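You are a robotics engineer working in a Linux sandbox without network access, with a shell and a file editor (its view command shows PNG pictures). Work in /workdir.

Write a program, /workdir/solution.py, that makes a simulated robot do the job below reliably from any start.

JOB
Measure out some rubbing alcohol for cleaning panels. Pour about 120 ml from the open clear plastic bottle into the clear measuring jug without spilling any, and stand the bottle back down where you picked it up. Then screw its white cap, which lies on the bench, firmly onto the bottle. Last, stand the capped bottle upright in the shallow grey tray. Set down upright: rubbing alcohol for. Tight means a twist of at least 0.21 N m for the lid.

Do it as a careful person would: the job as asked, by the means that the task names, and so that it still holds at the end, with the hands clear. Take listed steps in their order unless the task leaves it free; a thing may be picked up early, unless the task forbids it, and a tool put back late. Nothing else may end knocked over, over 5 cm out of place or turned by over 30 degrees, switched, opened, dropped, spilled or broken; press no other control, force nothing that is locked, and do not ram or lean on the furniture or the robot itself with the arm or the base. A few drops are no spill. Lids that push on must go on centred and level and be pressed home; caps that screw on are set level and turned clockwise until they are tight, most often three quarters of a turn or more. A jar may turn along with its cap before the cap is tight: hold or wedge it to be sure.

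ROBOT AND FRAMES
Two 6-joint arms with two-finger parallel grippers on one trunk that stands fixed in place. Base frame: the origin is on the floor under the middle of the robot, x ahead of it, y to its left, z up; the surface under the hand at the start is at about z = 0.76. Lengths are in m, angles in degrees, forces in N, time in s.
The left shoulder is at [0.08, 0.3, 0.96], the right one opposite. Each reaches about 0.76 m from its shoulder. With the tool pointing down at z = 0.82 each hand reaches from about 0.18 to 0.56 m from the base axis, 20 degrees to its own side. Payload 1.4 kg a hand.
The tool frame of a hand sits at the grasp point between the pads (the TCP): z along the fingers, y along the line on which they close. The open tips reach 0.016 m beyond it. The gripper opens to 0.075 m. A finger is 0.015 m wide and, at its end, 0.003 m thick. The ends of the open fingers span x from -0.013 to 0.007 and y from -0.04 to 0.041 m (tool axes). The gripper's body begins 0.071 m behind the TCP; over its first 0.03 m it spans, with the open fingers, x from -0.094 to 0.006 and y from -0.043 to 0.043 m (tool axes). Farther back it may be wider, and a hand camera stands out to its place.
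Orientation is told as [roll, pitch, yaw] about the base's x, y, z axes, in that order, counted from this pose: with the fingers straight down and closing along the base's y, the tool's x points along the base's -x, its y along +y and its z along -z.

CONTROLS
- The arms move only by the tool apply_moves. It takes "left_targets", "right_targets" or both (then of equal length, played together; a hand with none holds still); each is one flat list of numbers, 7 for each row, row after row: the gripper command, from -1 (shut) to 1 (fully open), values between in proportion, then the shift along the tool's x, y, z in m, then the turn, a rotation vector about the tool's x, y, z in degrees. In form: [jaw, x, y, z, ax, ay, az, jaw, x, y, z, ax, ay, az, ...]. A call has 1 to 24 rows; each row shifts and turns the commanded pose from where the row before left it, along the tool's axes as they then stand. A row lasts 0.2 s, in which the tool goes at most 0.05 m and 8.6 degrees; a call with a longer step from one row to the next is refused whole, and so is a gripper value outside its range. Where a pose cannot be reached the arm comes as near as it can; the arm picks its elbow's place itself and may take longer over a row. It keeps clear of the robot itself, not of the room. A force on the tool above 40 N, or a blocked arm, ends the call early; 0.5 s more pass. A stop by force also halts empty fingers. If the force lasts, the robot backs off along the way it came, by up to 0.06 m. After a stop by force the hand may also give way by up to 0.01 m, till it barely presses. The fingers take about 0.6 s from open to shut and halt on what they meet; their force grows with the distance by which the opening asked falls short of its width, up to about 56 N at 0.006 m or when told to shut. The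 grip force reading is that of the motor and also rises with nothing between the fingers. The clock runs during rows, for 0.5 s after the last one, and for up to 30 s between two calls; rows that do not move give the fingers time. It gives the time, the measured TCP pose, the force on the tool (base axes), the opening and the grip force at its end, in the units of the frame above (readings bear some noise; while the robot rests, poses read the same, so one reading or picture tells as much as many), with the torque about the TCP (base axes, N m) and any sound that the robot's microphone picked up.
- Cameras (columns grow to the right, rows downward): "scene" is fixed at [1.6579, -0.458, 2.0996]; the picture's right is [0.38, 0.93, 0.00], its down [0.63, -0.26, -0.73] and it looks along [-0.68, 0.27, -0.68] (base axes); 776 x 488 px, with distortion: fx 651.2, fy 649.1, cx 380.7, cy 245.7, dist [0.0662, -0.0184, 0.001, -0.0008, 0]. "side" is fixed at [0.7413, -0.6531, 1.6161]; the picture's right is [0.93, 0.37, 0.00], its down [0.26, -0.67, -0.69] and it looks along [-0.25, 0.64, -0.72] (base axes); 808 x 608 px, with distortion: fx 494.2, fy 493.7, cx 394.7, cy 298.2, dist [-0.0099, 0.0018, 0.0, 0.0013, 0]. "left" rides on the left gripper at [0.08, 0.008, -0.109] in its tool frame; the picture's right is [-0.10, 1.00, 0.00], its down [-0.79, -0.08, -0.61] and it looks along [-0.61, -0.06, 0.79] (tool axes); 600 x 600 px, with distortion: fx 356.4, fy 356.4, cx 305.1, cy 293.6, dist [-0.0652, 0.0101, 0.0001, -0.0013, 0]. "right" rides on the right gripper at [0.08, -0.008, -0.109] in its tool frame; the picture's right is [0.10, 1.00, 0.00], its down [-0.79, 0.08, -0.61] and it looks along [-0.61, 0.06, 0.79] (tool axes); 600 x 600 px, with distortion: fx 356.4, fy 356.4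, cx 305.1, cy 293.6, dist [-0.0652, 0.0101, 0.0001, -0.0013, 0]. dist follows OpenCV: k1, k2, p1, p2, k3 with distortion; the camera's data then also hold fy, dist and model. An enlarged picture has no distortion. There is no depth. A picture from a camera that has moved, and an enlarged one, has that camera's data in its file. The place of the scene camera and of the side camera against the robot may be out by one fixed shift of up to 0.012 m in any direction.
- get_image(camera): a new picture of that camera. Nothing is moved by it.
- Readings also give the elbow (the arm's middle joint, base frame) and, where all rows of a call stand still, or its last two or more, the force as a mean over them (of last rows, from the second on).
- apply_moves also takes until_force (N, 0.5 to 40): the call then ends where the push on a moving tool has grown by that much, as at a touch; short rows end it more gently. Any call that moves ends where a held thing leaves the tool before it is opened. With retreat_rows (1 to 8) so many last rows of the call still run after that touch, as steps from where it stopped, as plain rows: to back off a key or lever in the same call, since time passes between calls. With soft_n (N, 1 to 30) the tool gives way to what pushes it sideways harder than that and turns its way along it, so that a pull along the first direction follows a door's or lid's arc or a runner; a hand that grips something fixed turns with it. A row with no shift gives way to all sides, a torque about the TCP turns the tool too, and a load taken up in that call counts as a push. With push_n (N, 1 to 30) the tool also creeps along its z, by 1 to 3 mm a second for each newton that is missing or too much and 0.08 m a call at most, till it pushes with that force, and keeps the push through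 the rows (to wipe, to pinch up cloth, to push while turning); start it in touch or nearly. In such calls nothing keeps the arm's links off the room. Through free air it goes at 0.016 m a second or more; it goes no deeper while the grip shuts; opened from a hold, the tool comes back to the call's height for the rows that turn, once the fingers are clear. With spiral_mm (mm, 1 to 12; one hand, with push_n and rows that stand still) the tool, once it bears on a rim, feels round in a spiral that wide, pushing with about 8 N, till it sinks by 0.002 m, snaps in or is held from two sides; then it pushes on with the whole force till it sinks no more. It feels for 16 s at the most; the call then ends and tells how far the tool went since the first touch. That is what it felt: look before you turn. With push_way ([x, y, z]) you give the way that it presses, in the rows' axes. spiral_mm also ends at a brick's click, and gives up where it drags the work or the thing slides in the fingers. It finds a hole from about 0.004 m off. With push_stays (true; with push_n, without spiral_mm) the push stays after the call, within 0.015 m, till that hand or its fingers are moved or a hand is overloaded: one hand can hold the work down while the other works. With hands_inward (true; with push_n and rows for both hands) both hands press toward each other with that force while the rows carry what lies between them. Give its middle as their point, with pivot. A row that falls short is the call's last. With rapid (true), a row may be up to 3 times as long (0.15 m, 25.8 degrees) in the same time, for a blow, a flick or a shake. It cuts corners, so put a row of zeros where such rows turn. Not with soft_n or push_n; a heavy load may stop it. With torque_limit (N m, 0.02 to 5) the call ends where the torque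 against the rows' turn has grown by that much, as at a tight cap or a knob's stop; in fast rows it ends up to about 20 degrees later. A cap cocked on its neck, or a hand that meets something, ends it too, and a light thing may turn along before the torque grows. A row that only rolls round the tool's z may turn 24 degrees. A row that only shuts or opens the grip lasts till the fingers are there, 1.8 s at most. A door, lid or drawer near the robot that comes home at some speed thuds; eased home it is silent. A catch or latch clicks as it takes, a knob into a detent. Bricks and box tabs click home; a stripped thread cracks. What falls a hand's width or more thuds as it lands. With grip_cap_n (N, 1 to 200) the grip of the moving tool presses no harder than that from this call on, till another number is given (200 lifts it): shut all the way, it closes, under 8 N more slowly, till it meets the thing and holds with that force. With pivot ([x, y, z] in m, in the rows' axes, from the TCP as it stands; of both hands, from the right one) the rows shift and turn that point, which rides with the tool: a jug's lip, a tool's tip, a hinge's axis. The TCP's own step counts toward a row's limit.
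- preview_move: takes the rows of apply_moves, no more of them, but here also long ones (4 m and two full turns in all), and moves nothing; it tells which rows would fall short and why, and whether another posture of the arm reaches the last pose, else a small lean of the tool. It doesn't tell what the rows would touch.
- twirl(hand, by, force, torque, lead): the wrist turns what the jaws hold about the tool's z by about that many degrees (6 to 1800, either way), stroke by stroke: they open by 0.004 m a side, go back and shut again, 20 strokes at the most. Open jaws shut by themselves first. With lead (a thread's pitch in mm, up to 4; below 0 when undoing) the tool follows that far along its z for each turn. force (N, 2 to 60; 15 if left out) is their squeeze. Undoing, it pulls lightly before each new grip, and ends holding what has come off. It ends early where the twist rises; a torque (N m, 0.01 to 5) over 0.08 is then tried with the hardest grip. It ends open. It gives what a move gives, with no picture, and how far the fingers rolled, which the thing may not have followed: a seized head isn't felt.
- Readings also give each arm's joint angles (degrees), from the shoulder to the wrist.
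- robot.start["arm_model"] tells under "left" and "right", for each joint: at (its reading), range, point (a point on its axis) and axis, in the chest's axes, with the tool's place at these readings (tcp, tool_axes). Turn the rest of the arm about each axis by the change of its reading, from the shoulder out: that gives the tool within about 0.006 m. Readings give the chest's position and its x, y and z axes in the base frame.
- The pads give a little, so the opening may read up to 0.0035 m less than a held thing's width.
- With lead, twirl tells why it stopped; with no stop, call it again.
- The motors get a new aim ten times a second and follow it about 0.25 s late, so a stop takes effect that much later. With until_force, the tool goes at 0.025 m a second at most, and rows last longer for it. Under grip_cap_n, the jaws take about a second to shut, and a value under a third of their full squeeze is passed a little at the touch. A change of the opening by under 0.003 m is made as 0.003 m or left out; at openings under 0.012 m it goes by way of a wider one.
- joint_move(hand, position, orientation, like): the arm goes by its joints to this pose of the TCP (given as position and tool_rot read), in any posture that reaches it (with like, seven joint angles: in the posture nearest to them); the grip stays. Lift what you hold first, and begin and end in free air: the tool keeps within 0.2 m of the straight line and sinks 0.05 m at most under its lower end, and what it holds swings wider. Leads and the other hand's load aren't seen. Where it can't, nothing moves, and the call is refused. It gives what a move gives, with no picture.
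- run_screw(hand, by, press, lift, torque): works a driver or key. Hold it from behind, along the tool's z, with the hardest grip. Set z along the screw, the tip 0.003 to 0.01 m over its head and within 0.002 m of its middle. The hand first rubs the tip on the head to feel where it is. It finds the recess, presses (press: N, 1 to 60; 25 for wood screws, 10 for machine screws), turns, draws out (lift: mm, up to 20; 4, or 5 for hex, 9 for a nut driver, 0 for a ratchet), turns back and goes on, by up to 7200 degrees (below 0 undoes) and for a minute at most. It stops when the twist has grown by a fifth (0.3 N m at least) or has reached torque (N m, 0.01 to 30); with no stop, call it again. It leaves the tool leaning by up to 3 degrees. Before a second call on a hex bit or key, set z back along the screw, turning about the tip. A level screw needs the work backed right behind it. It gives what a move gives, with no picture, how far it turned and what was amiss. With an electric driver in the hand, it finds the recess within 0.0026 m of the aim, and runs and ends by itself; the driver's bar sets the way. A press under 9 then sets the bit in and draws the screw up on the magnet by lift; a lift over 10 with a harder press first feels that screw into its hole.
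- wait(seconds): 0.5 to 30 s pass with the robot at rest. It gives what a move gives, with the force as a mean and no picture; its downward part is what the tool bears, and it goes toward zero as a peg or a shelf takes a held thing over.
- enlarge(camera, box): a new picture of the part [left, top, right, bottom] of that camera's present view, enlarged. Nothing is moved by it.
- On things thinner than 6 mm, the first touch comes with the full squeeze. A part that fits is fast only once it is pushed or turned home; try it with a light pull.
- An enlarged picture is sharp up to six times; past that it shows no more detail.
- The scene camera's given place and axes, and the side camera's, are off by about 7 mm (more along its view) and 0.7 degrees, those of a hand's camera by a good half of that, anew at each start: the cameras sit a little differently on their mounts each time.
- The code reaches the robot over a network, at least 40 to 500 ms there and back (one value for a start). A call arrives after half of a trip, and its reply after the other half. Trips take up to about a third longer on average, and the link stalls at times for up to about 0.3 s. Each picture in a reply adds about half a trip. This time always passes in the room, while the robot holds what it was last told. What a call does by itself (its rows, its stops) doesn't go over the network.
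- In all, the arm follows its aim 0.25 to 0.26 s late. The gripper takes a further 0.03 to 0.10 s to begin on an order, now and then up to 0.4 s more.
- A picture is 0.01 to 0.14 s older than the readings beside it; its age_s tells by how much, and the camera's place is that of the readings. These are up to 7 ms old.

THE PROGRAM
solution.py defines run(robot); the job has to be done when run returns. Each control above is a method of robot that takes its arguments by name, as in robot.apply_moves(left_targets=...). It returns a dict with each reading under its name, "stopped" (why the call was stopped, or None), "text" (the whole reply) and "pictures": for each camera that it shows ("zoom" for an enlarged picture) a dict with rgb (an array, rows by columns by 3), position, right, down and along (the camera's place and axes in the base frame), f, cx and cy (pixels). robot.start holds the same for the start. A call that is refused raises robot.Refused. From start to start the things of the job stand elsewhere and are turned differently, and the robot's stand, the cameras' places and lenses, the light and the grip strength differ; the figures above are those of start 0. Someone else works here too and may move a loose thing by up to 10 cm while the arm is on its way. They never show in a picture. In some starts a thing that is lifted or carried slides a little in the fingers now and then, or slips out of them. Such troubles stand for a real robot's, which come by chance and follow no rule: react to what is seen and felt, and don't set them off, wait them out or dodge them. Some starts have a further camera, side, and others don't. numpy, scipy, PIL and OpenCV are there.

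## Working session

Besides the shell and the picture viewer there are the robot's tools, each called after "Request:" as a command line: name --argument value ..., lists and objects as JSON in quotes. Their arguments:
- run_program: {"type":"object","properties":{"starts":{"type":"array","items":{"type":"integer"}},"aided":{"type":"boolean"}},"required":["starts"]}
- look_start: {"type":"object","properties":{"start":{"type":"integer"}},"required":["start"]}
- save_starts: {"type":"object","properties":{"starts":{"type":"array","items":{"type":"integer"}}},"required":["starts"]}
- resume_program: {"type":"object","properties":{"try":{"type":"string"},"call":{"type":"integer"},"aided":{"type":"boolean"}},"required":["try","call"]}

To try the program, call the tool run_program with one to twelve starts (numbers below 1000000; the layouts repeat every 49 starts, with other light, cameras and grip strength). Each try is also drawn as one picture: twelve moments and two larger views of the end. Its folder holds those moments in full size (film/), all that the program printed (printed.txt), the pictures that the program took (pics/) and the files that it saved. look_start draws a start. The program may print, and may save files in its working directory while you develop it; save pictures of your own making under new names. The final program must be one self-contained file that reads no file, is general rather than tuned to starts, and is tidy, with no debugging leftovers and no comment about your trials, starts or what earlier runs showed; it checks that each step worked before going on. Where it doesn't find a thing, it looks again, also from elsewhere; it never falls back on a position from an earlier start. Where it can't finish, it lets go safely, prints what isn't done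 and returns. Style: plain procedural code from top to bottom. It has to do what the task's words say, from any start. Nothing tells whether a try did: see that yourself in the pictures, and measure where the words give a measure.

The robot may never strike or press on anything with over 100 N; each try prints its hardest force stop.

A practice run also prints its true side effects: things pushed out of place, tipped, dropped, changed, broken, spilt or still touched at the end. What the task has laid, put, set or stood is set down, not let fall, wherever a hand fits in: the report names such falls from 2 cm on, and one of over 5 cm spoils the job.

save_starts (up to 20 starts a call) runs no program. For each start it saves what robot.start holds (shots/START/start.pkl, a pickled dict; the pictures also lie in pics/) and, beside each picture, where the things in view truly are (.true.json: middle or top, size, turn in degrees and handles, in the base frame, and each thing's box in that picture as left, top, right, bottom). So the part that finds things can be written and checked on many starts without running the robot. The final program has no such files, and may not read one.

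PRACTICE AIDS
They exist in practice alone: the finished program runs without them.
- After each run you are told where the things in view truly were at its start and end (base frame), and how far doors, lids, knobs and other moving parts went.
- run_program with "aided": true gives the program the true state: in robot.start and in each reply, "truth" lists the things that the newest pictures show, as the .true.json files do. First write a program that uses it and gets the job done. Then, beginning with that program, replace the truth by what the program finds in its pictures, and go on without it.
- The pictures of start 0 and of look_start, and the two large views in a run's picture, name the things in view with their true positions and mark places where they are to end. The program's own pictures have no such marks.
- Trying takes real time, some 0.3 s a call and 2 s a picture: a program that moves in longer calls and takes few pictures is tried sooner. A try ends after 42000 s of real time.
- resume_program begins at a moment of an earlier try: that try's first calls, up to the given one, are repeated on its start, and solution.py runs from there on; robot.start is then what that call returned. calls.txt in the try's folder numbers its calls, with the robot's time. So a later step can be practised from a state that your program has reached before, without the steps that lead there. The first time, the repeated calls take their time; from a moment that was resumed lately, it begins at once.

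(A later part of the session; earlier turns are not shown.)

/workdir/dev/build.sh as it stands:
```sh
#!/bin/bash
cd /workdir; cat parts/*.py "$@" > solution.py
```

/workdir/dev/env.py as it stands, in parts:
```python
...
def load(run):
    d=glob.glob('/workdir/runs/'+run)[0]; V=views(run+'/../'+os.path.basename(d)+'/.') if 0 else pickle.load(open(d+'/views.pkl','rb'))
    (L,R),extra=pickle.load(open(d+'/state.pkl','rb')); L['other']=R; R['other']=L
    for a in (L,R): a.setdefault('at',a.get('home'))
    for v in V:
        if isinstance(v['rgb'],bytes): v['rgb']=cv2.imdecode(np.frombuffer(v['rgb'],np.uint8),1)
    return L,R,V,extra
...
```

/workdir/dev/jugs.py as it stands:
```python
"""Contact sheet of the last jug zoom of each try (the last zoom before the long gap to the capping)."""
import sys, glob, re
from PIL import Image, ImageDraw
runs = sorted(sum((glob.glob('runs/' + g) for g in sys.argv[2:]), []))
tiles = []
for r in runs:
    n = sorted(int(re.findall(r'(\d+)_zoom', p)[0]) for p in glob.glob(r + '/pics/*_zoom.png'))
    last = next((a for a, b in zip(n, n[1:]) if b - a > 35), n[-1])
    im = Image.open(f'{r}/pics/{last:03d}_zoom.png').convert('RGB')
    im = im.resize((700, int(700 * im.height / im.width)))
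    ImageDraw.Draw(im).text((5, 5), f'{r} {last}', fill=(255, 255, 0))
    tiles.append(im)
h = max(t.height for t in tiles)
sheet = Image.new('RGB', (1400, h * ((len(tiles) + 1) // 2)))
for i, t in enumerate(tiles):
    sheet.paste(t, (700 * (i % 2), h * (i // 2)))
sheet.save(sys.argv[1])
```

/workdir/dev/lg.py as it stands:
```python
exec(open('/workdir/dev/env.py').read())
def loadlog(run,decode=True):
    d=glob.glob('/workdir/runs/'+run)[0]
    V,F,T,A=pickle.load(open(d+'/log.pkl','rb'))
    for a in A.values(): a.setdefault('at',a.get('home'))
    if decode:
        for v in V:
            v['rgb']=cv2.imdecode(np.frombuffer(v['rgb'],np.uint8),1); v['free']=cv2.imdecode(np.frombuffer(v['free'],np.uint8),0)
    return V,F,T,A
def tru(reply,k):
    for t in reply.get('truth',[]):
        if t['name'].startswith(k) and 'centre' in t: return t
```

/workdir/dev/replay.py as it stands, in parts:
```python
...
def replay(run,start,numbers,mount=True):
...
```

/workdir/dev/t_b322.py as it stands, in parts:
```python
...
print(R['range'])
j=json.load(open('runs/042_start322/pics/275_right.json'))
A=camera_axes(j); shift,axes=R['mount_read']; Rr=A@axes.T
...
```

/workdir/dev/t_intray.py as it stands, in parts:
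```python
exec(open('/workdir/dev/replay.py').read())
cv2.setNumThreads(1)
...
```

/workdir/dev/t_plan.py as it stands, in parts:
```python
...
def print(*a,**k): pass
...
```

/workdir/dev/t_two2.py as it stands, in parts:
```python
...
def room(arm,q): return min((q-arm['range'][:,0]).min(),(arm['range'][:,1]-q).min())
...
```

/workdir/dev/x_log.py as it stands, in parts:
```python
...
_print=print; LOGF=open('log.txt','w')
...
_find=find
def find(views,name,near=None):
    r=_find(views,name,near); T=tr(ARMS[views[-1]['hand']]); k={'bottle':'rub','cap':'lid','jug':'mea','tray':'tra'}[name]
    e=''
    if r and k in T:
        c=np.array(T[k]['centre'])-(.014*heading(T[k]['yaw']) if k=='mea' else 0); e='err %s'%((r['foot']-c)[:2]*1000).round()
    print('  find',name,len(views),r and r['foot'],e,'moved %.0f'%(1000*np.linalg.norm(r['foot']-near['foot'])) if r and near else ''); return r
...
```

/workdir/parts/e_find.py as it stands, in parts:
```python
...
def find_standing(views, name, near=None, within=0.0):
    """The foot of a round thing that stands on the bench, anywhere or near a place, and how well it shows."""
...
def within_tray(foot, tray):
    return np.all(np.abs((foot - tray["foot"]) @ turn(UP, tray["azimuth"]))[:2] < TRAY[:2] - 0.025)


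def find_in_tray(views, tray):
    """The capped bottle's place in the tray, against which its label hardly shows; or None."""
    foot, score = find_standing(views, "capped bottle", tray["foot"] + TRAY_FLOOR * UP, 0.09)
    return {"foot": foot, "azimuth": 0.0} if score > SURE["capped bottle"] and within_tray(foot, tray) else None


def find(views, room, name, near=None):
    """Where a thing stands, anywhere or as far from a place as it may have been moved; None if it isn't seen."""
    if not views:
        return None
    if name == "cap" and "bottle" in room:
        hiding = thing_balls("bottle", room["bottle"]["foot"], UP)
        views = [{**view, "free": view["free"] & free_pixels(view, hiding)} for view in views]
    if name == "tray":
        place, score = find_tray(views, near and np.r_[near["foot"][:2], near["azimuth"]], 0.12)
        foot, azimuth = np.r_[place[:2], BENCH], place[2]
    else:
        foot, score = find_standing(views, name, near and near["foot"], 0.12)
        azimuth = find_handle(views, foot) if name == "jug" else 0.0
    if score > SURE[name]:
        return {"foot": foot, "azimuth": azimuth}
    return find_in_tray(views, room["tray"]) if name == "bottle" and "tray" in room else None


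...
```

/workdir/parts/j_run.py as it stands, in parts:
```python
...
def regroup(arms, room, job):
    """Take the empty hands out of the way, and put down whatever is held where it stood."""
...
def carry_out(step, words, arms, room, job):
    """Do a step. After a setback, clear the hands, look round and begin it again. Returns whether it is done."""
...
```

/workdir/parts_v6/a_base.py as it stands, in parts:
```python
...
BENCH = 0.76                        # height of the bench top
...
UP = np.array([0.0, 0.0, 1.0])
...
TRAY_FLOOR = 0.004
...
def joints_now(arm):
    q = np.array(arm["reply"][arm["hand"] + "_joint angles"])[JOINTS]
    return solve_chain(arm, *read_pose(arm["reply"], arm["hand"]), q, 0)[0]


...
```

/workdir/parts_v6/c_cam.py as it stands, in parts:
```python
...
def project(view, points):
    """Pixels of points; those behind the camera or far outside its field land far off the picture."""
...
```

```bash
cd /workdir && cat > /tmp/t.py <<'EOF'
exec(open('/workdir/dev/lg.py').read())
cv2.setNumThreads(1)
for d in sorted(glob.glob('runs/03[46-9]*/log.pkl')+glob.glob('runs/040*/log.pkl'))[int(sys.argv[1])::2]:
    V,F,T,A=pickle.load(open(d,'rb')); tt={}; o=[]
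    for v in V:
        tt.update(v['truth'])
        if v['tag'].startswith('look_at_bench<still_there<look_up<pick_up') and 'rub' in v['truth']:
            v['rgb']=cv2.imdecode(np.frombuffer(v['rgb'],np.uint8),1); v['free']=cv2.imdecode(np.frombuffer(v['free'],np.uint8),0)
            b=np.r_[tt['rub']['centre'][:2],BENCH]; u=project(v,b+.08*UP)
            if abs(u[0]-300)>40: continue
            p,s=find_standing([v],'bottle',b,.03); p2,s2=find_standing([v],'capped bottle',np.r_[tt['tra']['centre'][:2],BENCH+TRAY_FLOOR],.09)
            o.append('%.2f/%.2f'%(s,s2)); v.pop('shades')
    print(d[5:17],*o,flush=True)
EOF
(python3 /tmp/t.py 0 > /tmp/a0 & python3 /tmp/t.py 1 > /tmp/a1; wait); cat /tmp/a0 /tmp/a1
```

```text
034_start206 0.44/0.08 0.37/0.28 0.38/0.00 0.36/0.00
034_start214 0.45/0.11 0.47/0.20 0.38/0.12
036_start253 0.40/0.06 0.46/0.25 0.37/0.19
036_start266 0.37/0.08 0.50/0.09 0.38/0.00
037_start296 0.32/-0.01 0.40/0.36 0.25/0.17 0.34/0.22
037_start306 0.36/0.07 0.33/0.01 0.43/0.22 0.38/0.00
038_start295 0.36/0.10 0.43/0.36 0.38/0.30
038_start299 0.35/0.16 0.48/0.23 0.28/0.10 0.39/0.24
039_start300 0.34/0.06 0.49/0.00 0.38/0.00
039_start307 0.37/0.08 0.50/0.00 0.37/0.11 0.39/0.00
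040_start310 0.45/0.05 0.31/0.00
040_start314 0.37/0.03 0.38/0.04 0.46/0.00 0.40/0.00
034_start211 0.48/0.04 0.46/0.25 0.35/0.22
034_start230 0.40/-0.00 0.32/0.01 0.48/0.23 0.39/0.28
036_start264 0.39/0.14 0.48/0.09 0.40/0.00
036_start275 0.36/0.07 0.43/0.00 0.37/0.00
037_start298 0.44/0.05 0.42/0.00 0.38/0.10 0.37/0.00
037_start329 0.42/0.03 0.50/0.26 0.37/0.00
038_start297 0.33/0.09 0.39/0.39 0.36/0.34
038_start343 0.38/0.02 0.47/0.00 0.35/0.00
039_start303 0.46/0.00 0.31/0.00
039_start308 0.40/0.09 0.38/0.10 0.36/0.00
040_start311 0.39/0.08 0.47/0.13 0.36/0.00
040_start317 0.37/0.13 0.40/0.00 0.34/0.00
```

```bash
cd /workdir && python3 - <<'EOF'
def sub(f,a,b):
    s=open('parts/'+f).read(); assert s.count(a)==1,(f,a,s.count(a)); open('parts/'+f,'w').write(s.replace(a,b))
sub('e_find.py','''    if name == "cap" and "bottle" in room:
        hiding''','''    tray = room.get("tray") if name == "bottle" else None
    if tray and near and within_tray(near["foot"], tray):
        return find_in_tray(views, tray)
    if name == "cap" and "bottle" in room:
        hiding''')
sub('e_find.py','''    return find_in_tray(views, room["tray"]) if name == "bottle" and "tray" in room else None
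''','''    return find_in_tray(views, tray) if tray and near is None else None
''')
s=open('dev/x_log.py').read()
s=s.replace('def find(views,name,near=None):\n    r=_find(views,name,near)','def find(views,room,name,near=None):\n    r=_find(views,room,name,near)')
open('dev/x_log.py','w').write(s)
EOF
dev/build.sh && python3 dev/lint.py; diff solution_v6.py solution.py; cat dev/plan_all.sh; cat dev/t_plan.py | head -60
```

```text
unused in stand_in_tray job
undefined []
lines 1690 long []
265c265,266
<             if np.abs(postures[-1] - arm["sent"]).max() > 7:
---
>             at, axes = chain(arm, arm["sent"])[:2]
>             if np.linalg.norm(p - at) > 0.03 or np.linalg.norm(spin_of(R @ axes.T)) > np.radians(15):
502,506c503,509
< def load_balls(held):
<     """What a hand holds, in its tool axes."""
<     if held is None:
<         return np.zeros((0, 4))
<     if held["name"] == "cap":
---
> def placed(balls, pose):
>     return np.c_[pose[0] + balls[:, :3] @ pose[1].T, balls[:, 3]]
> 
> 
> def thing_balls(name, foot, axis):
>     """The cap or the bottle."""
>     if name == "cap":
511,515c514
<     return placed(balls, (held["foot"], swing(UP, held["axis"])))
< 
< 
< def placed(balls, pose):
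<     return np.c_[pose[0] + balls[:, :3] @ pose[1].T, balls[:, 3]]
---
>     return placed(balls, (foot, swing(UP, axis)))
522c521,523
<     hand = np.vstack([hand_balls(round(gap(arm), 3)), load_balls(arm["held"])])
---
>     hand, held = hand_balls(round(gap(arm), 3)), arm["held"]
>     if held:
>         hand = np.vstack([hand, thing_balls(held["name"], held["foot"], held["axis"])])
660a662,663
>     "capped bottle": flanks(0.007, 0.0302, 0.093, 0.031, 12, ANY) + arc(0.0332, 0.031, -65, 65, 10, ANY)
>     + arc(0.0967, 0.031, -65, 65, 10, ANY) + arc(CAP_HOME + 0.016, 0.0156, 90, 270, 12, BRIGHT),
672c675
<         "near bottle": 0.25, "near cap": 0.36, "neck": 0.25, "near jug": 0.12}
---
>         "capped bottle": 0.2, "near bottle": 0.25, "near cap": 0.36, "neck": 0.25, "near jug": 0.12}
755c758
<     spots = np.c_[spots, np.full(len(spots), BENCH)]
---
>     spots = np.c_[spots, np.full(len(spots), BENCH if near is None else near[2])]
813c816,826
< def find(views, name, near=None):
---
> def within_tray(foot, tray):
>     return np.all(np.abs((foot - tray["foot"]) @ turn(UP, tray["azimuth"]))[:2] < TRAY[:2] - 0.025)
> 
> 
> def find_in_tray(views, tray):
>     """The capped bottle's place in the tray, against which its label hardly shows; or None."""
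>     foot, score = find_standing(views, "capped bottle", tray["foot"] + TRAY_FLOOR * UP, 0.09)
>     return {"foot": foot, "azimuth": 0.0} if score > SURE["capped bottle"] and within_tray(foot, tray) else None
> 
> 
> def find(views, room, name, near=None):
816a830,835
>     tray = room.get("tray") if name == "bottle" else None
>     if tray and near and within_tray(near["foot"], tray):
>         return find_in_tray(views, tray)
>     if name == "cap" and "bottle" in room:
>         hiding = thing_balls("bottle", room["bottle"]["foot"], UP)
>         views = [{**view, "free": view["free"] & free_pixels(view, hiding)} for view in views]
823c842,844
<     return {"foot": foot, "azimuth": azimuth} if score > SURE[name] else None
---
>     if score > SURE[name]:
>         return {"foot": foot, "azimuth": azimuth}
>     return find_in_tray(views, tray) if tray and near is None else None
931c952
<             place = find(views, name)
---
>             place = find(views, room, name)
940c961
<         place = find(views, name)
---
>         place = find(views, room, name)
986c1007
<     place = find([look_at_bench(arm)], name, before)
---
>     place = find([look_at_bench(arm)], room, name, before)
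1583,1592c1604,1605
< def check_in_tray(arm, room):
<     """Make sure that the tray lies round the bottle."""
<     tray = room["tray"] = find(survey_views([arm], room, SURVEYS[0]), "tray", room["tray"]) or room["tray"]
<     offset = (room["bottle"]["foot"] - tray["foot"]) @ turn(UP, tray["azimuth"])
<     if np.any(np.abs(offset[:2]) > TRAY[:2] - 0.025):
<         raise Setback("the bottle does not stand in the tray")
< 
< 
< def stand_in_tray(arms, room, job):
<     """Stand the capped bottle in the tray."""
---
> def carry_to_tray(arms, room):
>     """Set the bottle down in the tray, once the other hand's camera has seen that the tray is still under it."""
1602d1614
<             check_in_tray(arm, room)
1604a1617,1628
> 
> 
> def stand_in_tray(arms, room, job):
>     """Stand the capped bottle in the tray, and make sure that the tray lies round it."""
>     nearer = max(arms, key=lambda arm: arm["side"] * room["tray"]["foot"][1])
>     if within_tray(room["bottle"]["foot"], room["tray"]):
>         look_up(nearer, room, "bottle")
>     else:
>         carry_to_tray(arms, room)
>     room["tray"] = find(survey_views([nearer], room, SURVEYS[0]), room, "tray", room["tray"]) or room["tray"]
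>     if not within_tray(room["bottle"]["foot"], room["tray"]):
>         raise Setback("the bottle does not stand in the tray")
cd /workdir; export OMP_NUM_THREADS=1 OPENBLAS_NUM_THREADS=1; (timeout 550 python3 dev/t_plan.py $(seq 0 2 48) > /tmp/p0 &  timeout 550 python3 dev/t_plan.py $(seq 1 2 48) > /tmp/p1; wait); sort -n /tmp/p0 /tmp/p1 | sed 's/\[[LR][bc]\] //g' | cut -c1-200
exec(open('/workdir/dev/env.py').read())
def put(arm,q):
    p,R=chain(arm,q)[:2]; r=dict(arm['reply']); h=arm['hand']
    r[h+'_position']=p; r[h+'_tool_rot']=Rotation.from_matrix(R@TOOL_DOWN.T).as_euler('xyz',degrees=True); r[h+'_joint angles']=np.insert(q,2,0)
    arm['reply']=arm['other']['reply']=r; arm['sent']=q
def jaw(arm,g): arm['reply']=arm['other']['reply']={**arm['reply'],arm['hand']+'_finger_gap':g}
LOG=[];ELB=[]
def command(arm,way,**o):
    who=sys._getframe(2).f_code.co_name
    if who=='swivel' or who=='follow' and sys._getframe(3).f_code.co_name=='swivel': ELB.append(min(q[2] for q in way))
    if who in('go','back_out'):
        c=clearance(arm,ROOM,way[1:] or way if isinstance(way,list) else way,'bottle' if who=='back_out' else None)
        t=max(angle_between(true_pose(arm,q)[1]@arm['held']['axis'],UP) for q in way) if arm['held'] else 0
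        z=max((lambda P:(P[0]+P[1]@arm['held']['foot'])[2])(true_pose(arm,q)) for q in way)-BENCH if arm['held'] else 0
        if c<.007 or t>8 or z>.08 and z<.17 and arm['held']['name']=='bottle': LOG.append('%s:%s/%.0f%s%s'%(arm['hand'][0],sys._getframe(3).f_code.co_name[:6],c*1000,'/t%.0f'%t if t>8 else '','/z%.0f'%(z*1e3) if z>.08 else ''))
    put(arm,way[-1]); return 'torque_limit' in o
def settle(arm,pose,*a,**k): put(arm,postures_along(arm,[pose],joints_now(arm))[0])
def set_jaw(arm,o,**k): jaw(arm,o or (.059 if pose_now(arm)[1][2,2]>-.6 else .031))
def see_near(arm,name,foot,axis,spans): return foot,axis
def still_there(*a): return True
def wait(*a): pass
def look_round(*a): pass
def check_in_tray(*a): pass
def see_jug(w,j): return j
def let_flow(arm,jug,way,*a): tilt_bottle(arm,jug,way,105,20); return 100
def look_at_jug(*a): return 120
def line_up(c): pass
def is_seated(*a): return True
_ps=plan_station
def plan_station(c,room):
    t=time.time(); r=_ps(c,room); LOG.append('S%s %s'%(c['hand'][0]+'B'*('cap' not in room),r and '(%.2f,%.2f) d%.0f a%d'%(*r[0][:2],1000*np.linalg.norm(r[0]-room['bottle']['foot']),r[1]))+' %.0fs'%(time.time()-t)); return r
_th=take_hold
def take_hold(arm,room,name,grip,az):
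    c=clearance(arm,room,grasp_postures(arm,name,grip,az,room[name]['foot'])[:-1],name)
    LOG.append('[%s%s%s]'%(arm['hand'][0].upper(),name[0],' c%.0f'%(c*1000) if c<.012 else '')); _th(arm,room,name,grip,az)
_sd=set_down
def set_down(arm,room,foot,az):
    if foot[2]>BENCH+.001:
        LOG.append('T%.0f/%+.0f/c%.0f'%(1000*np.linalg.norm((foot-room['tray']['foot'])[:2]),az-bearing(foot-arm['points'][0]),1000*clearance(arm,room,[joints_for(arm,holding_pose(arm['held'],az,foot))])))
    _sd(arm,room,foot,az)
def mkroom(s):
    T=true_things(s); F=feet(T)
    return {n:{'foot':F[n],'azimuth':T[k]['yaw'] if n in('jug','tray') else 0} for n,k in (('bottle','rubb'),('cap','lid'),('jug','meas'),('tray','tray'))}
_p=print
def print(*a,**k): pass
def dry(s,room=None):
    global ROOM
    L,R=fake(0); ROOM=room=room or mkroom(s); LOG.clear(); ELB.clear(); t=time.time(); job={'loose':list(POSTS)}
    put(L,rest_posture(L)); put(R,rest_posture(R))
    try:
        for st in (pour,stand_back,screw_cap,stand_in_tray): st([L,R],room,job)
    except Exception as e:
        import traceback; LOG.append('!!!! %r %s'%(e,[f.name for f in traceback.extract_tb(e.__traceback__)][1:]))
    _p(s,' '.join(LOG),'e%d'%min(ELB or [0]),'%.0fs'%(time.time()-t),flush=True)
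if __name__=='__main__':
    for s in (map(int,sys.argv[1:]) if sys.argv[1:] else range(49)): dry(s)
```

```bash
cd /workdir && cat > /tmp/t.py <<'EOF'
exec(open('/workdir/dev/replay.py').read())
arms,V=replay('042_start322',322,list(range(1,24)))
pickle.dump({h:{k:v for k,v in a.items() if k not in('robot','other','reply')} for h,a in arms.items()},open('/workdir/dev/arms322.pkl','wb'))
EOF
python3 /tmp/t.py && cat > dev/x16.py <<'EOF'


def _run(robot):
    A=pickle.load(open('/workdir/dev/arms322.pkl','rb'))
    arms=[{**A[h],'robot':robot,'reply':robot.start,'held':None} for h in('left','right')]
    arms[0]['other'],arms[1]['other']=arms[1],arms[0]
    for a in arms:
        a['sent']=joints_now(a); ARMS[a['hand']]=a
    room={'jug':{'foot':np.array([.512,.384,.76]),'azimuth':74},'tray':{'foot':np.array([.475,-.296,.76]),'azimuth':95.},'bottle':{'foot':np.array([.447,-.315,.764]),'azimuth':0.}}
    job={'loose':['bottle','jug','tray'],'tight':True}
    regroup(arms,room,job)
    _print('known',carry_out(stand_in_tray,'tray',arms,room,job),room['bottle'])
    del room['bottle']
    _print('lost',carry_out(stand_in_tray,'tray',arms,room,job),room.get('bottle'))
EOF
dev/build.sh dev/x_log.py dev/x16.py
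```

```text
(no output)
```

Request:
resume_program --try "042_start322" --call 245 --aided true

```text
start 322: the program ran to its end; ended at 540 s after 45 calls; force stops 0; side effects: none; picture: runs/046_start322/film.png
truly, at the start (base frame, m): rubbing alcohol bottle middle [0.48, 0.103, 0.839], turned 10.0 degrees; measuring jug middle [0.516, 0.397, 0.832], turned 74.0 degrees; tray for finished work top [0.475, -0.296, 0.764], turned 95.0 degrees; tray for finished work middle [0.475, -0.296, 0.777], turned 95.0 degrees; lid middle [0.48, -0.03, 0.768], turned -90.0 degrees; press plug middle [0.715, -0.25, 0.814], turned -180.0 degrees
truly, at the end (base frame, m): rubbing alcohol bottle middle [0.449, -0.315, 0.843], turned -26.0 degrees; measuring jug middle [0.516, 0.397, 0.832], turned 74.0 degrees; tray for finished work top [0.475, -0.296, 0.764], turned 95.0 degrees; lid middle [0.449, -0.315, 0.918], turned -27.0 degrees; tray for finished work middle [0.475, -0.296, 0.777], turned 95.0 degrees
known True {'foot': array([ 0.4492, -0.3166,  0.764 ]), 'azimuth': 0.0}
lost True {'foot': array([ 0.4499, -0.316 ,  0.764 ]), 'azimuth': 0.0}
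```

```bash
cd /workdir; ls -d runs/04*; for d in runs/044* runs/045*; do [ -d $d ] && { echo $d; ls $d; head -c 600 $d/printed.txt; md5sum $d/solution.py; }; done; sed -i 's/^def check_in_tray(\*a): pass/def survey_views(*a): return []/' dev/t_plan.py && bash dev/plan_all.sh > /tmp/plan.txt; wc -l /tmp/plan.txt; grep -c '!!!!' /tmp/plan.txt; grep '!!!!' /tmp/plan.txt; dev/build.sh; python3 dev/lint.py; md5sum solution.py
```

```text
runs/040_start310
runs/040_start311
runs/040_start314
runs/040_start317
runs/041_start318
runs/041_start319
runs/041_start320
runs/041_start321
runs/042_start322
runs/042_start323
runs/042_start325
runs/042_start326
runs/043_start322
runs/046_start322
49 /tmp/plan.txt
0
unused in stand_in_tray job
undefined []
lines 1690 long []
af9b618b4b2e161cfcfbbb0b36750988  solution.py
```

Request:
run_program --starts '[327,330,331,332]'

```text
start 327: the program ran to its end; ended at 478 s after 288 calls; force stops 0; side effects: none; picture: runs/047_start327/film.png
truly, at the start (base frame, m): rubbing alcohol bottle middle [0.518, -0.103, 0.839], turned 78.0 degrees; measuring jug middle [0.556, 0.295, 0.832], turned 108.0 degrees; tray for finished work top [0.488, -0.322, 0.764], turned 174.0 degrees; tray for finished work middle [0.488, -0.322, 0.777], turned 174.0 degrees; lid middle [0.48, -0.03, 0.768], turned -90.0 degrees; press plug middle [0.715, -0.25, 0.814], turned -180.0 degrees
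truly, at the end (base frame, m): rubbing alcohol bottle middle [0.524, -0.324, 0.843], turned 71.0 degrees; measuring jug middle [0.556, 0.295, 0.832], turned 108.0 degrees; tray for finished work top [0.488, -0.322, 0.764], turned 174.0 degrees; lid middle [0.524, -0.324, 0.918], turned -97.0 degrees; tray for finished work middle [0.488, -0.322, 0.777], turned 174.0 degrees
truly, parts that move: tongs arm turns from -6 (shut) to 0 (open) degrees: 0 at the start, 0 to 0 on the way, 0 at the end
About 115 ml are in the jug.
The job is done.

start 330: the program ran to its end; ended at 451 s after 249 calls; force stops 0; side effects: none; picture: runs/047_start330/film.png
truly, at the start (base frame, m): rubbing alcohol bottle middle [0.478, 0.027, 0.839], turned 55.0 degrees; measuring jug middle [0.45, 0.229, 0.832], turned -60.0 degrees; tray for finished work top [0.385, -0.437, 0.764], turned -87.0 degrees; tray for finished work middle [0.385, -0.437, 0.777], turned -87.0 degrees; press plug middle [0.615, -0.25, 0.814], turned -180.0 degrees; lid middle [0.38, -0.03, 0.768], turned -90.0 degrees; press cord middle [0.688, 0.034, 0.855]
truly, at the end (base frame, m): rubbing alcohol bottle middle [0.402, -0.47, 0.843], turned -41.0 degrees; measuring jug middle [0.45, 0.229, 0.832], turned -60.0 degrees; tray for finished work top [0.385, -0.437, 0.764], turned -87.0 degrees; lid middle [0.402, -0.47, 0.918], turned -92.0 degrees; tray for finished work middle [0.385, -0.437, 0.777], turned -87.0 degrees; press plug middle [0.615, -0.25, 0.814], turned -180.0 degrees
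truly, parts that move: tongs arm turns from -6 (shut) to 0 (open) degrees: 0 at the start, 0 to 0 on the way, 0 at the end
About 115 ml are in the jug.
The job is done.

start 331: the program ran to its end; ended at 498 s after 253 calls; force stops 0; side effects: none; picture: runs/047_start331/film.png
truly, at the start (base frame, m): rubbing alcohol bottle middle [0.483, -0.008, 0.839], turned -137.0 degrees; measuring jug middle [0.542, 0.352, 0.832], turned -106.0 degrees; tray for finished work top [0.429, -0.461, 0.764], turned -178.0 degrees; tray for finished work middle [0.429, -0.461, 0.777], turned -178.0 degrees; lid middle [0.43, -0.08, 0.768], turned -90.0 degrees; press plug middle [0.665, -0.3, 0.814], turned -180.0 degrees; press cord middle [0.738, -0.016, 0.855]
truly, at the end (base frame, m): rubbing alcohol bottle middle [0.478, -0.468, 0.843], turned 179.0 degrees; measuring jug middle [0.542, 0.352, 0.832], turned -106.0 degrees; tray for finished work top [0.429, -0.461, 0.764], turned -178.0 degrees; lid middle [0.478, -0.468, 0.918], turned -114.0 degrees; tray for finished work middle [0.429, -0.461, 0.777], turned -178.0 degrees; press plug middle [0.665, -0.3, 0.814], turned -180.0 degrees
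truly, parts that move: breaker reset button slides from 0 (shut) to 4 (open) mm: -0 at the start, -0 to -0 on the way, -0 at the end; tongs arm turns from -6 (shut) to 0 (open) degrees: 0 at the start, 0 to 0 on the way, 0 at the end
About 117 ml are in the jug.
The job is done.

start 332: the program ran to its end; ended at 593 s after 296 calls; force stops 0; side effects: none; picture: runs/047_start332/film.png
truly, at the start (base frame, m): rubbing alcohol bottle middle [0.527, 0.012, 0.839], turned 91.0 degrees; measuring jug middle [0.474, 0.287, 0.832], turned -160.0 degrees; tray for finished work top [0.415, -0.313, 0.764], turned 177.0 degrees; tray for finished work middle [0.415, -0.313, 0.777], turned 177.0 degrees; lid middle [0.43, -0.08, 0.768], turned -90.0 degrees; press plug middle [0.665, -0.3, 0.814], turned -180.0 degrees; press cord middle [0.738, -0.016, 0.855]
truly, at the end (base frame, m): rubbing alcohol bottle middle [0.437, -0.286, 0.843], turned 122.0 degrees; measuring jug middle [0.474, 0.287, 0.832], turned -160.0 degrees; tray for finished work top [0.415, -0.313, 0.764], turned 177.0 degrees; lid middle [0.437, -0.286, 0.917], turned 5.0 degrees; tray for finished work middle [0.415, -0.313, 0.777], turned 177.0 degrees; press plug middle [0.665, -0.3, 0.814], turned -180.0 degrees
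truly, parts that move: tongs arm turns from -6 (shut) to 0 (open) degrees: 0 at the start, 0 to 0 on the way, 0 at the end
About 121 ml are in the jug.
The job is done.
```

```bash
cd /workdir && md5sum solution.py && python3 dev/jugs.py /tmp/jugs047.png '047_*' '042_*' && python3 -c "
from PIL import Image
im=Image.open('/tmp/jugs047.png'); w,h=im.size
s=Image.new('RGB',(2*w,h//2)); s.paste(im.crop((0,0,w,h//2)),(0,0)); s.paste(im.crop((0,h//2,w,h)),(w,0)); s.resize((2000,1000)).save('/tmp/jugs047.png')"
```

```text
af9b618b4b2e161cfcfbbb0b36750988  solution.py
```

View /tmp/jugs047.png

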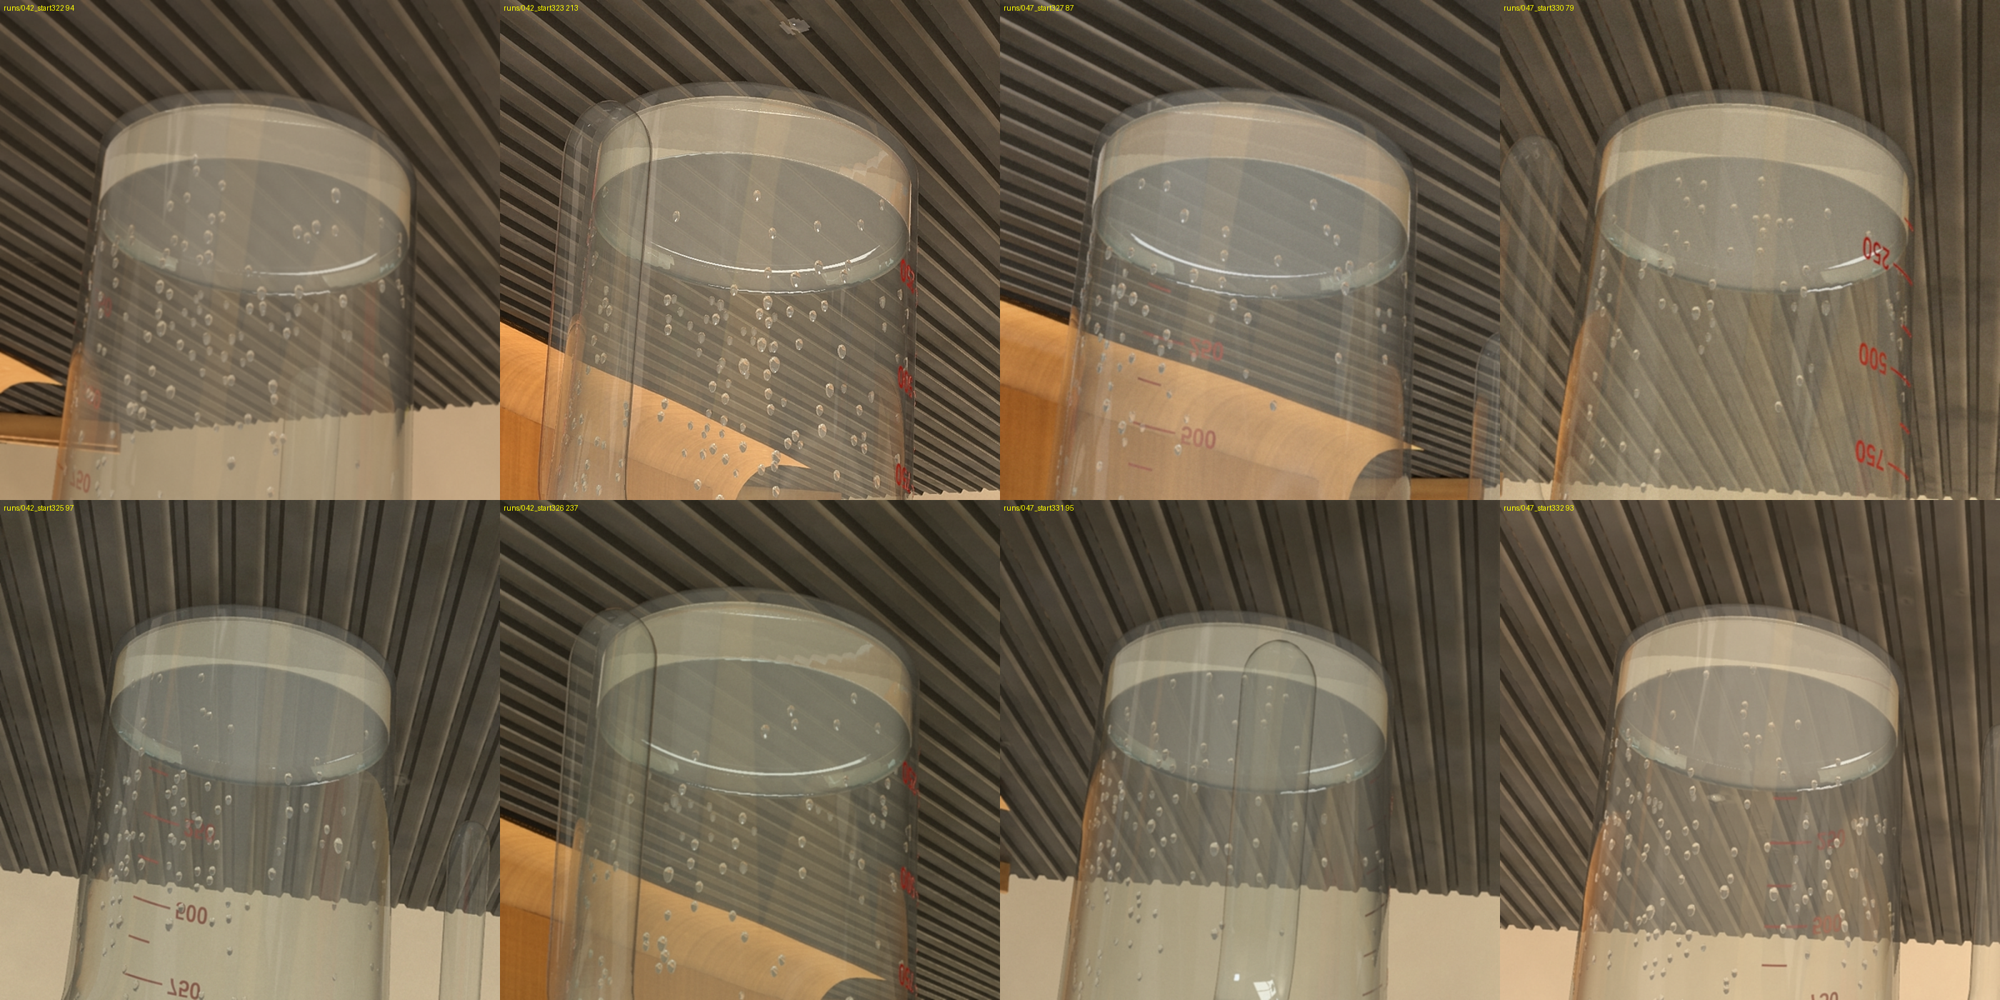

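View /workdir/runs/047_start332/film.png

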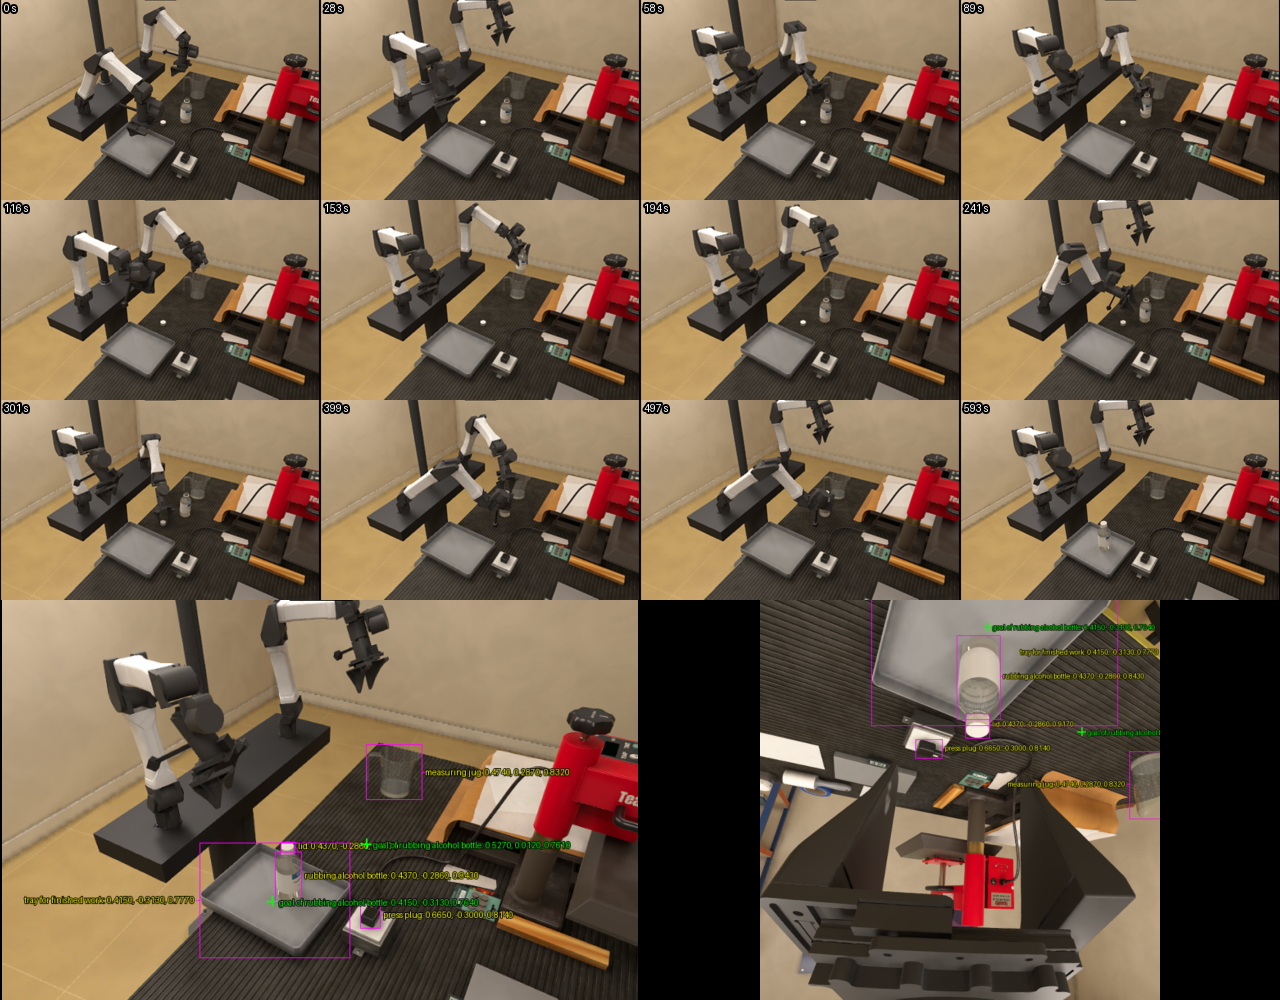

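Request:
run_program --starts '[333,335,336,337]'

```text
start 333: the program ran to its end; ended at 773 s after 382 calls; force stops 0; side effects: none; picture: runs/048_start333/film.png
truly, at the start (base frame, m): rubbing alcohol bottle middle [0.524, -0.042, 0.839], turned -73.0 degrees; measuring jug middle [0.471, 0.19, 0.832], turned -97.0 degrees; tray for finished work top [0.395, -0.422, 0.764], turned 90.0 degrees; tray for finished work middle [0.395, -0.422, 0.777], turned 90.0 degrees; press plug middle [0.665, -0.2, 0.814], turned -180.0 degrees; lid middle [0.43, 0.02, 0.768], turned -90.0 degrees
truly, at the end (base frame, m): rubbing alcohol bottle middle [0.519, -0.042, 0.839], turned -43.0 degrees; measuring jug middle [0.485, 0.117, 0.832], turned -95.0 degrees; tray for finished work top [0.395, -0.422, 0.764], turned 90.0 degrees; tray for finished work middle [0.395, -0.422, 0.777], turned 90.0 degrees
About 122 ml are in the jug.
While screwing the cap on: the hands have no room to screw the cap on.
While screwing the cap on: the hands have no room to screw the cap on.
While screwing the cap on: the hands have no room to screw the cap on.
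While screwing the cap on: the hands have no room to screw the cap on.
While screwing the cap on: the hands have no room to screw the cap on.
While screwing the cap on: the hands have no room to screw the cap on.
While screwing the cap on: the hands have no room to screw the cap on.
While screwing the cap on: the hands have no room to screw the cap on.
Not done: screwing the cap on; standing the bottle in the tray.

start 335: the program ran to its end; ended at 540 s after 301 calls; force stops 0; side effects: none; picture: runs/048_start335/film.png
truly, at the start (base frame, m): rubbing alcohol bottle middle [0.53, -0.16, 0.839], turned -31.0 degrees; measuring jug middle [0.444, 0.154, 0.832], turned -28.0 degrees; tray for finished work top [0.501, -0.449, 0.764], turned 172.0 degrees; tray for finished work middle [0.501, -0.449, 0.777], turned 172.0 degrees; press plug middle [0.665, -0.2, 0.814], turned -180.0 degrees; lid middle [0.43, 0.02, 0.768], turned -90.0 degrees; press cord middle [0.738, 0.084, 0.855]
truly, at the end (base frame, m): rubbing alcohol bottle middle [0.534, -0.47, 0.843], turned -68.0 degrees; measuring jug middle [0.444, 0.154, 0.832], turned -28.0 degrees; tray for finished work top [0.501, -0.449, 0.764], turned 172.0 degrees; lid middle [0.534, -0.47, 0.918], turned -99.0 degrees; tray for finished work middle [0.501, -0.449, 0.777], turned 172.0 degrees
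About 121 ml are in the jug.
The job is done.

start 336: the program ran to its end; ended at 450 s after 256 calls; force stops 0; side effects: none; picture: runs/048_start336/film.png
truly, at the start (base frame, m): rubbing alcohol bottle middle [0.517, 0.137, 0.839], turned -165.0 degrees; measuring jug middle [0.536, 0.358, 0.832], turned 174.0 degrees; tray for finished work top [0.435, -0.387, 0.764], turned 73.0 degrees; tray for finished work middle [0.435, -0.387, 0.777], turned 73.0 degrees; press plug middle [0.665, -0.25, 0.814], turned -180.0 degrees; lid middle [0.43, -0.03, 0.768], turned -90.0 degrees; press cord middle [0.738, 0.034, 0.855]
truly, at the end (base frame, m): rubbing alcohol bottle middle [0.479, -0.389, 0.843], turned 179.0 degrees; measuring jug middle [0.536, 0.358, 0.832], turned 174.0 degrees; tray for finished work top [0.435, -0.387, 0.764], turned 73.0 degrees; lid middle [0.479, -0.389, 0.918], turned -16.0 degrees; tray for finished work middle [0.435, -0.387, 0.777], turned 73.0 degrees; press plug middle [0.665, -0.25, 0.814], turned -180.0 degrees
truly, parts that move: tongs arm turns from -6 (shut) to 0 (open) degrees: 0 at the start, 0 to 0 on the way, 0 at the end
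About 115 ml are in the jug.
The job is done.

start 337: the program ran to its end; ended at 485 s after 319 calls; force stops 0; side effects: none; picture: runs/048_start337/film.png
truly, at the start (base frame, m): rubbing alcohol bottle middle [0.475, -0.191, 0.839], turned 40.0 degrees; measuring jug middle [0.525, 0.226, 0.832], turned 32.0 degrees; tray for finished work top [0.564, -0.517, 0.764], turned 69.0 degrees; lid middle [0.43, -0.08, 0.768], turned -90.0 degrees; press plug middle [0.665, -0.3, 0.814], turned -180.0 degrees; tray for finished work middle [0.564, -0.517, 0.777], turned 69.0 degrees; press cord middle [0.738, -0.016, 0.855]; bamboo tongs middle [0.76, 0.527, 0.767], turned 147.0 degrees
truly, at the end (base frame, m): rubbing alcohol bottle middle [0.55, -0.486, 0.843], turned -37.0 degrees; measuring jug middle [0.525, 0.226, 0.832], turned 32.0 degrees; tray for finished work top [0.564, -0.517, 0.764], turned 68.0 degrees; lid middle [0.55, -0.486, 0.917], turned -124.0 degrees; tray for finished work middle [0.564, -0.517, 0.777], turned 68.0 degrees; press plug middle [0.665, -0.3, 0.814], turned -180.0 degrees
truly, parts that move: tongs arm turns from -6 (shut) to 0 (open) degrees: 0 at the start, 0 to 0 on the way, 0 at the end; breaker reset button slides from 0 (shut) to 4 (open) mm: -0 at the start, -0 to -0 on the way, -0 at the end
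About 117 ml are in the jug.
The job is done.
```

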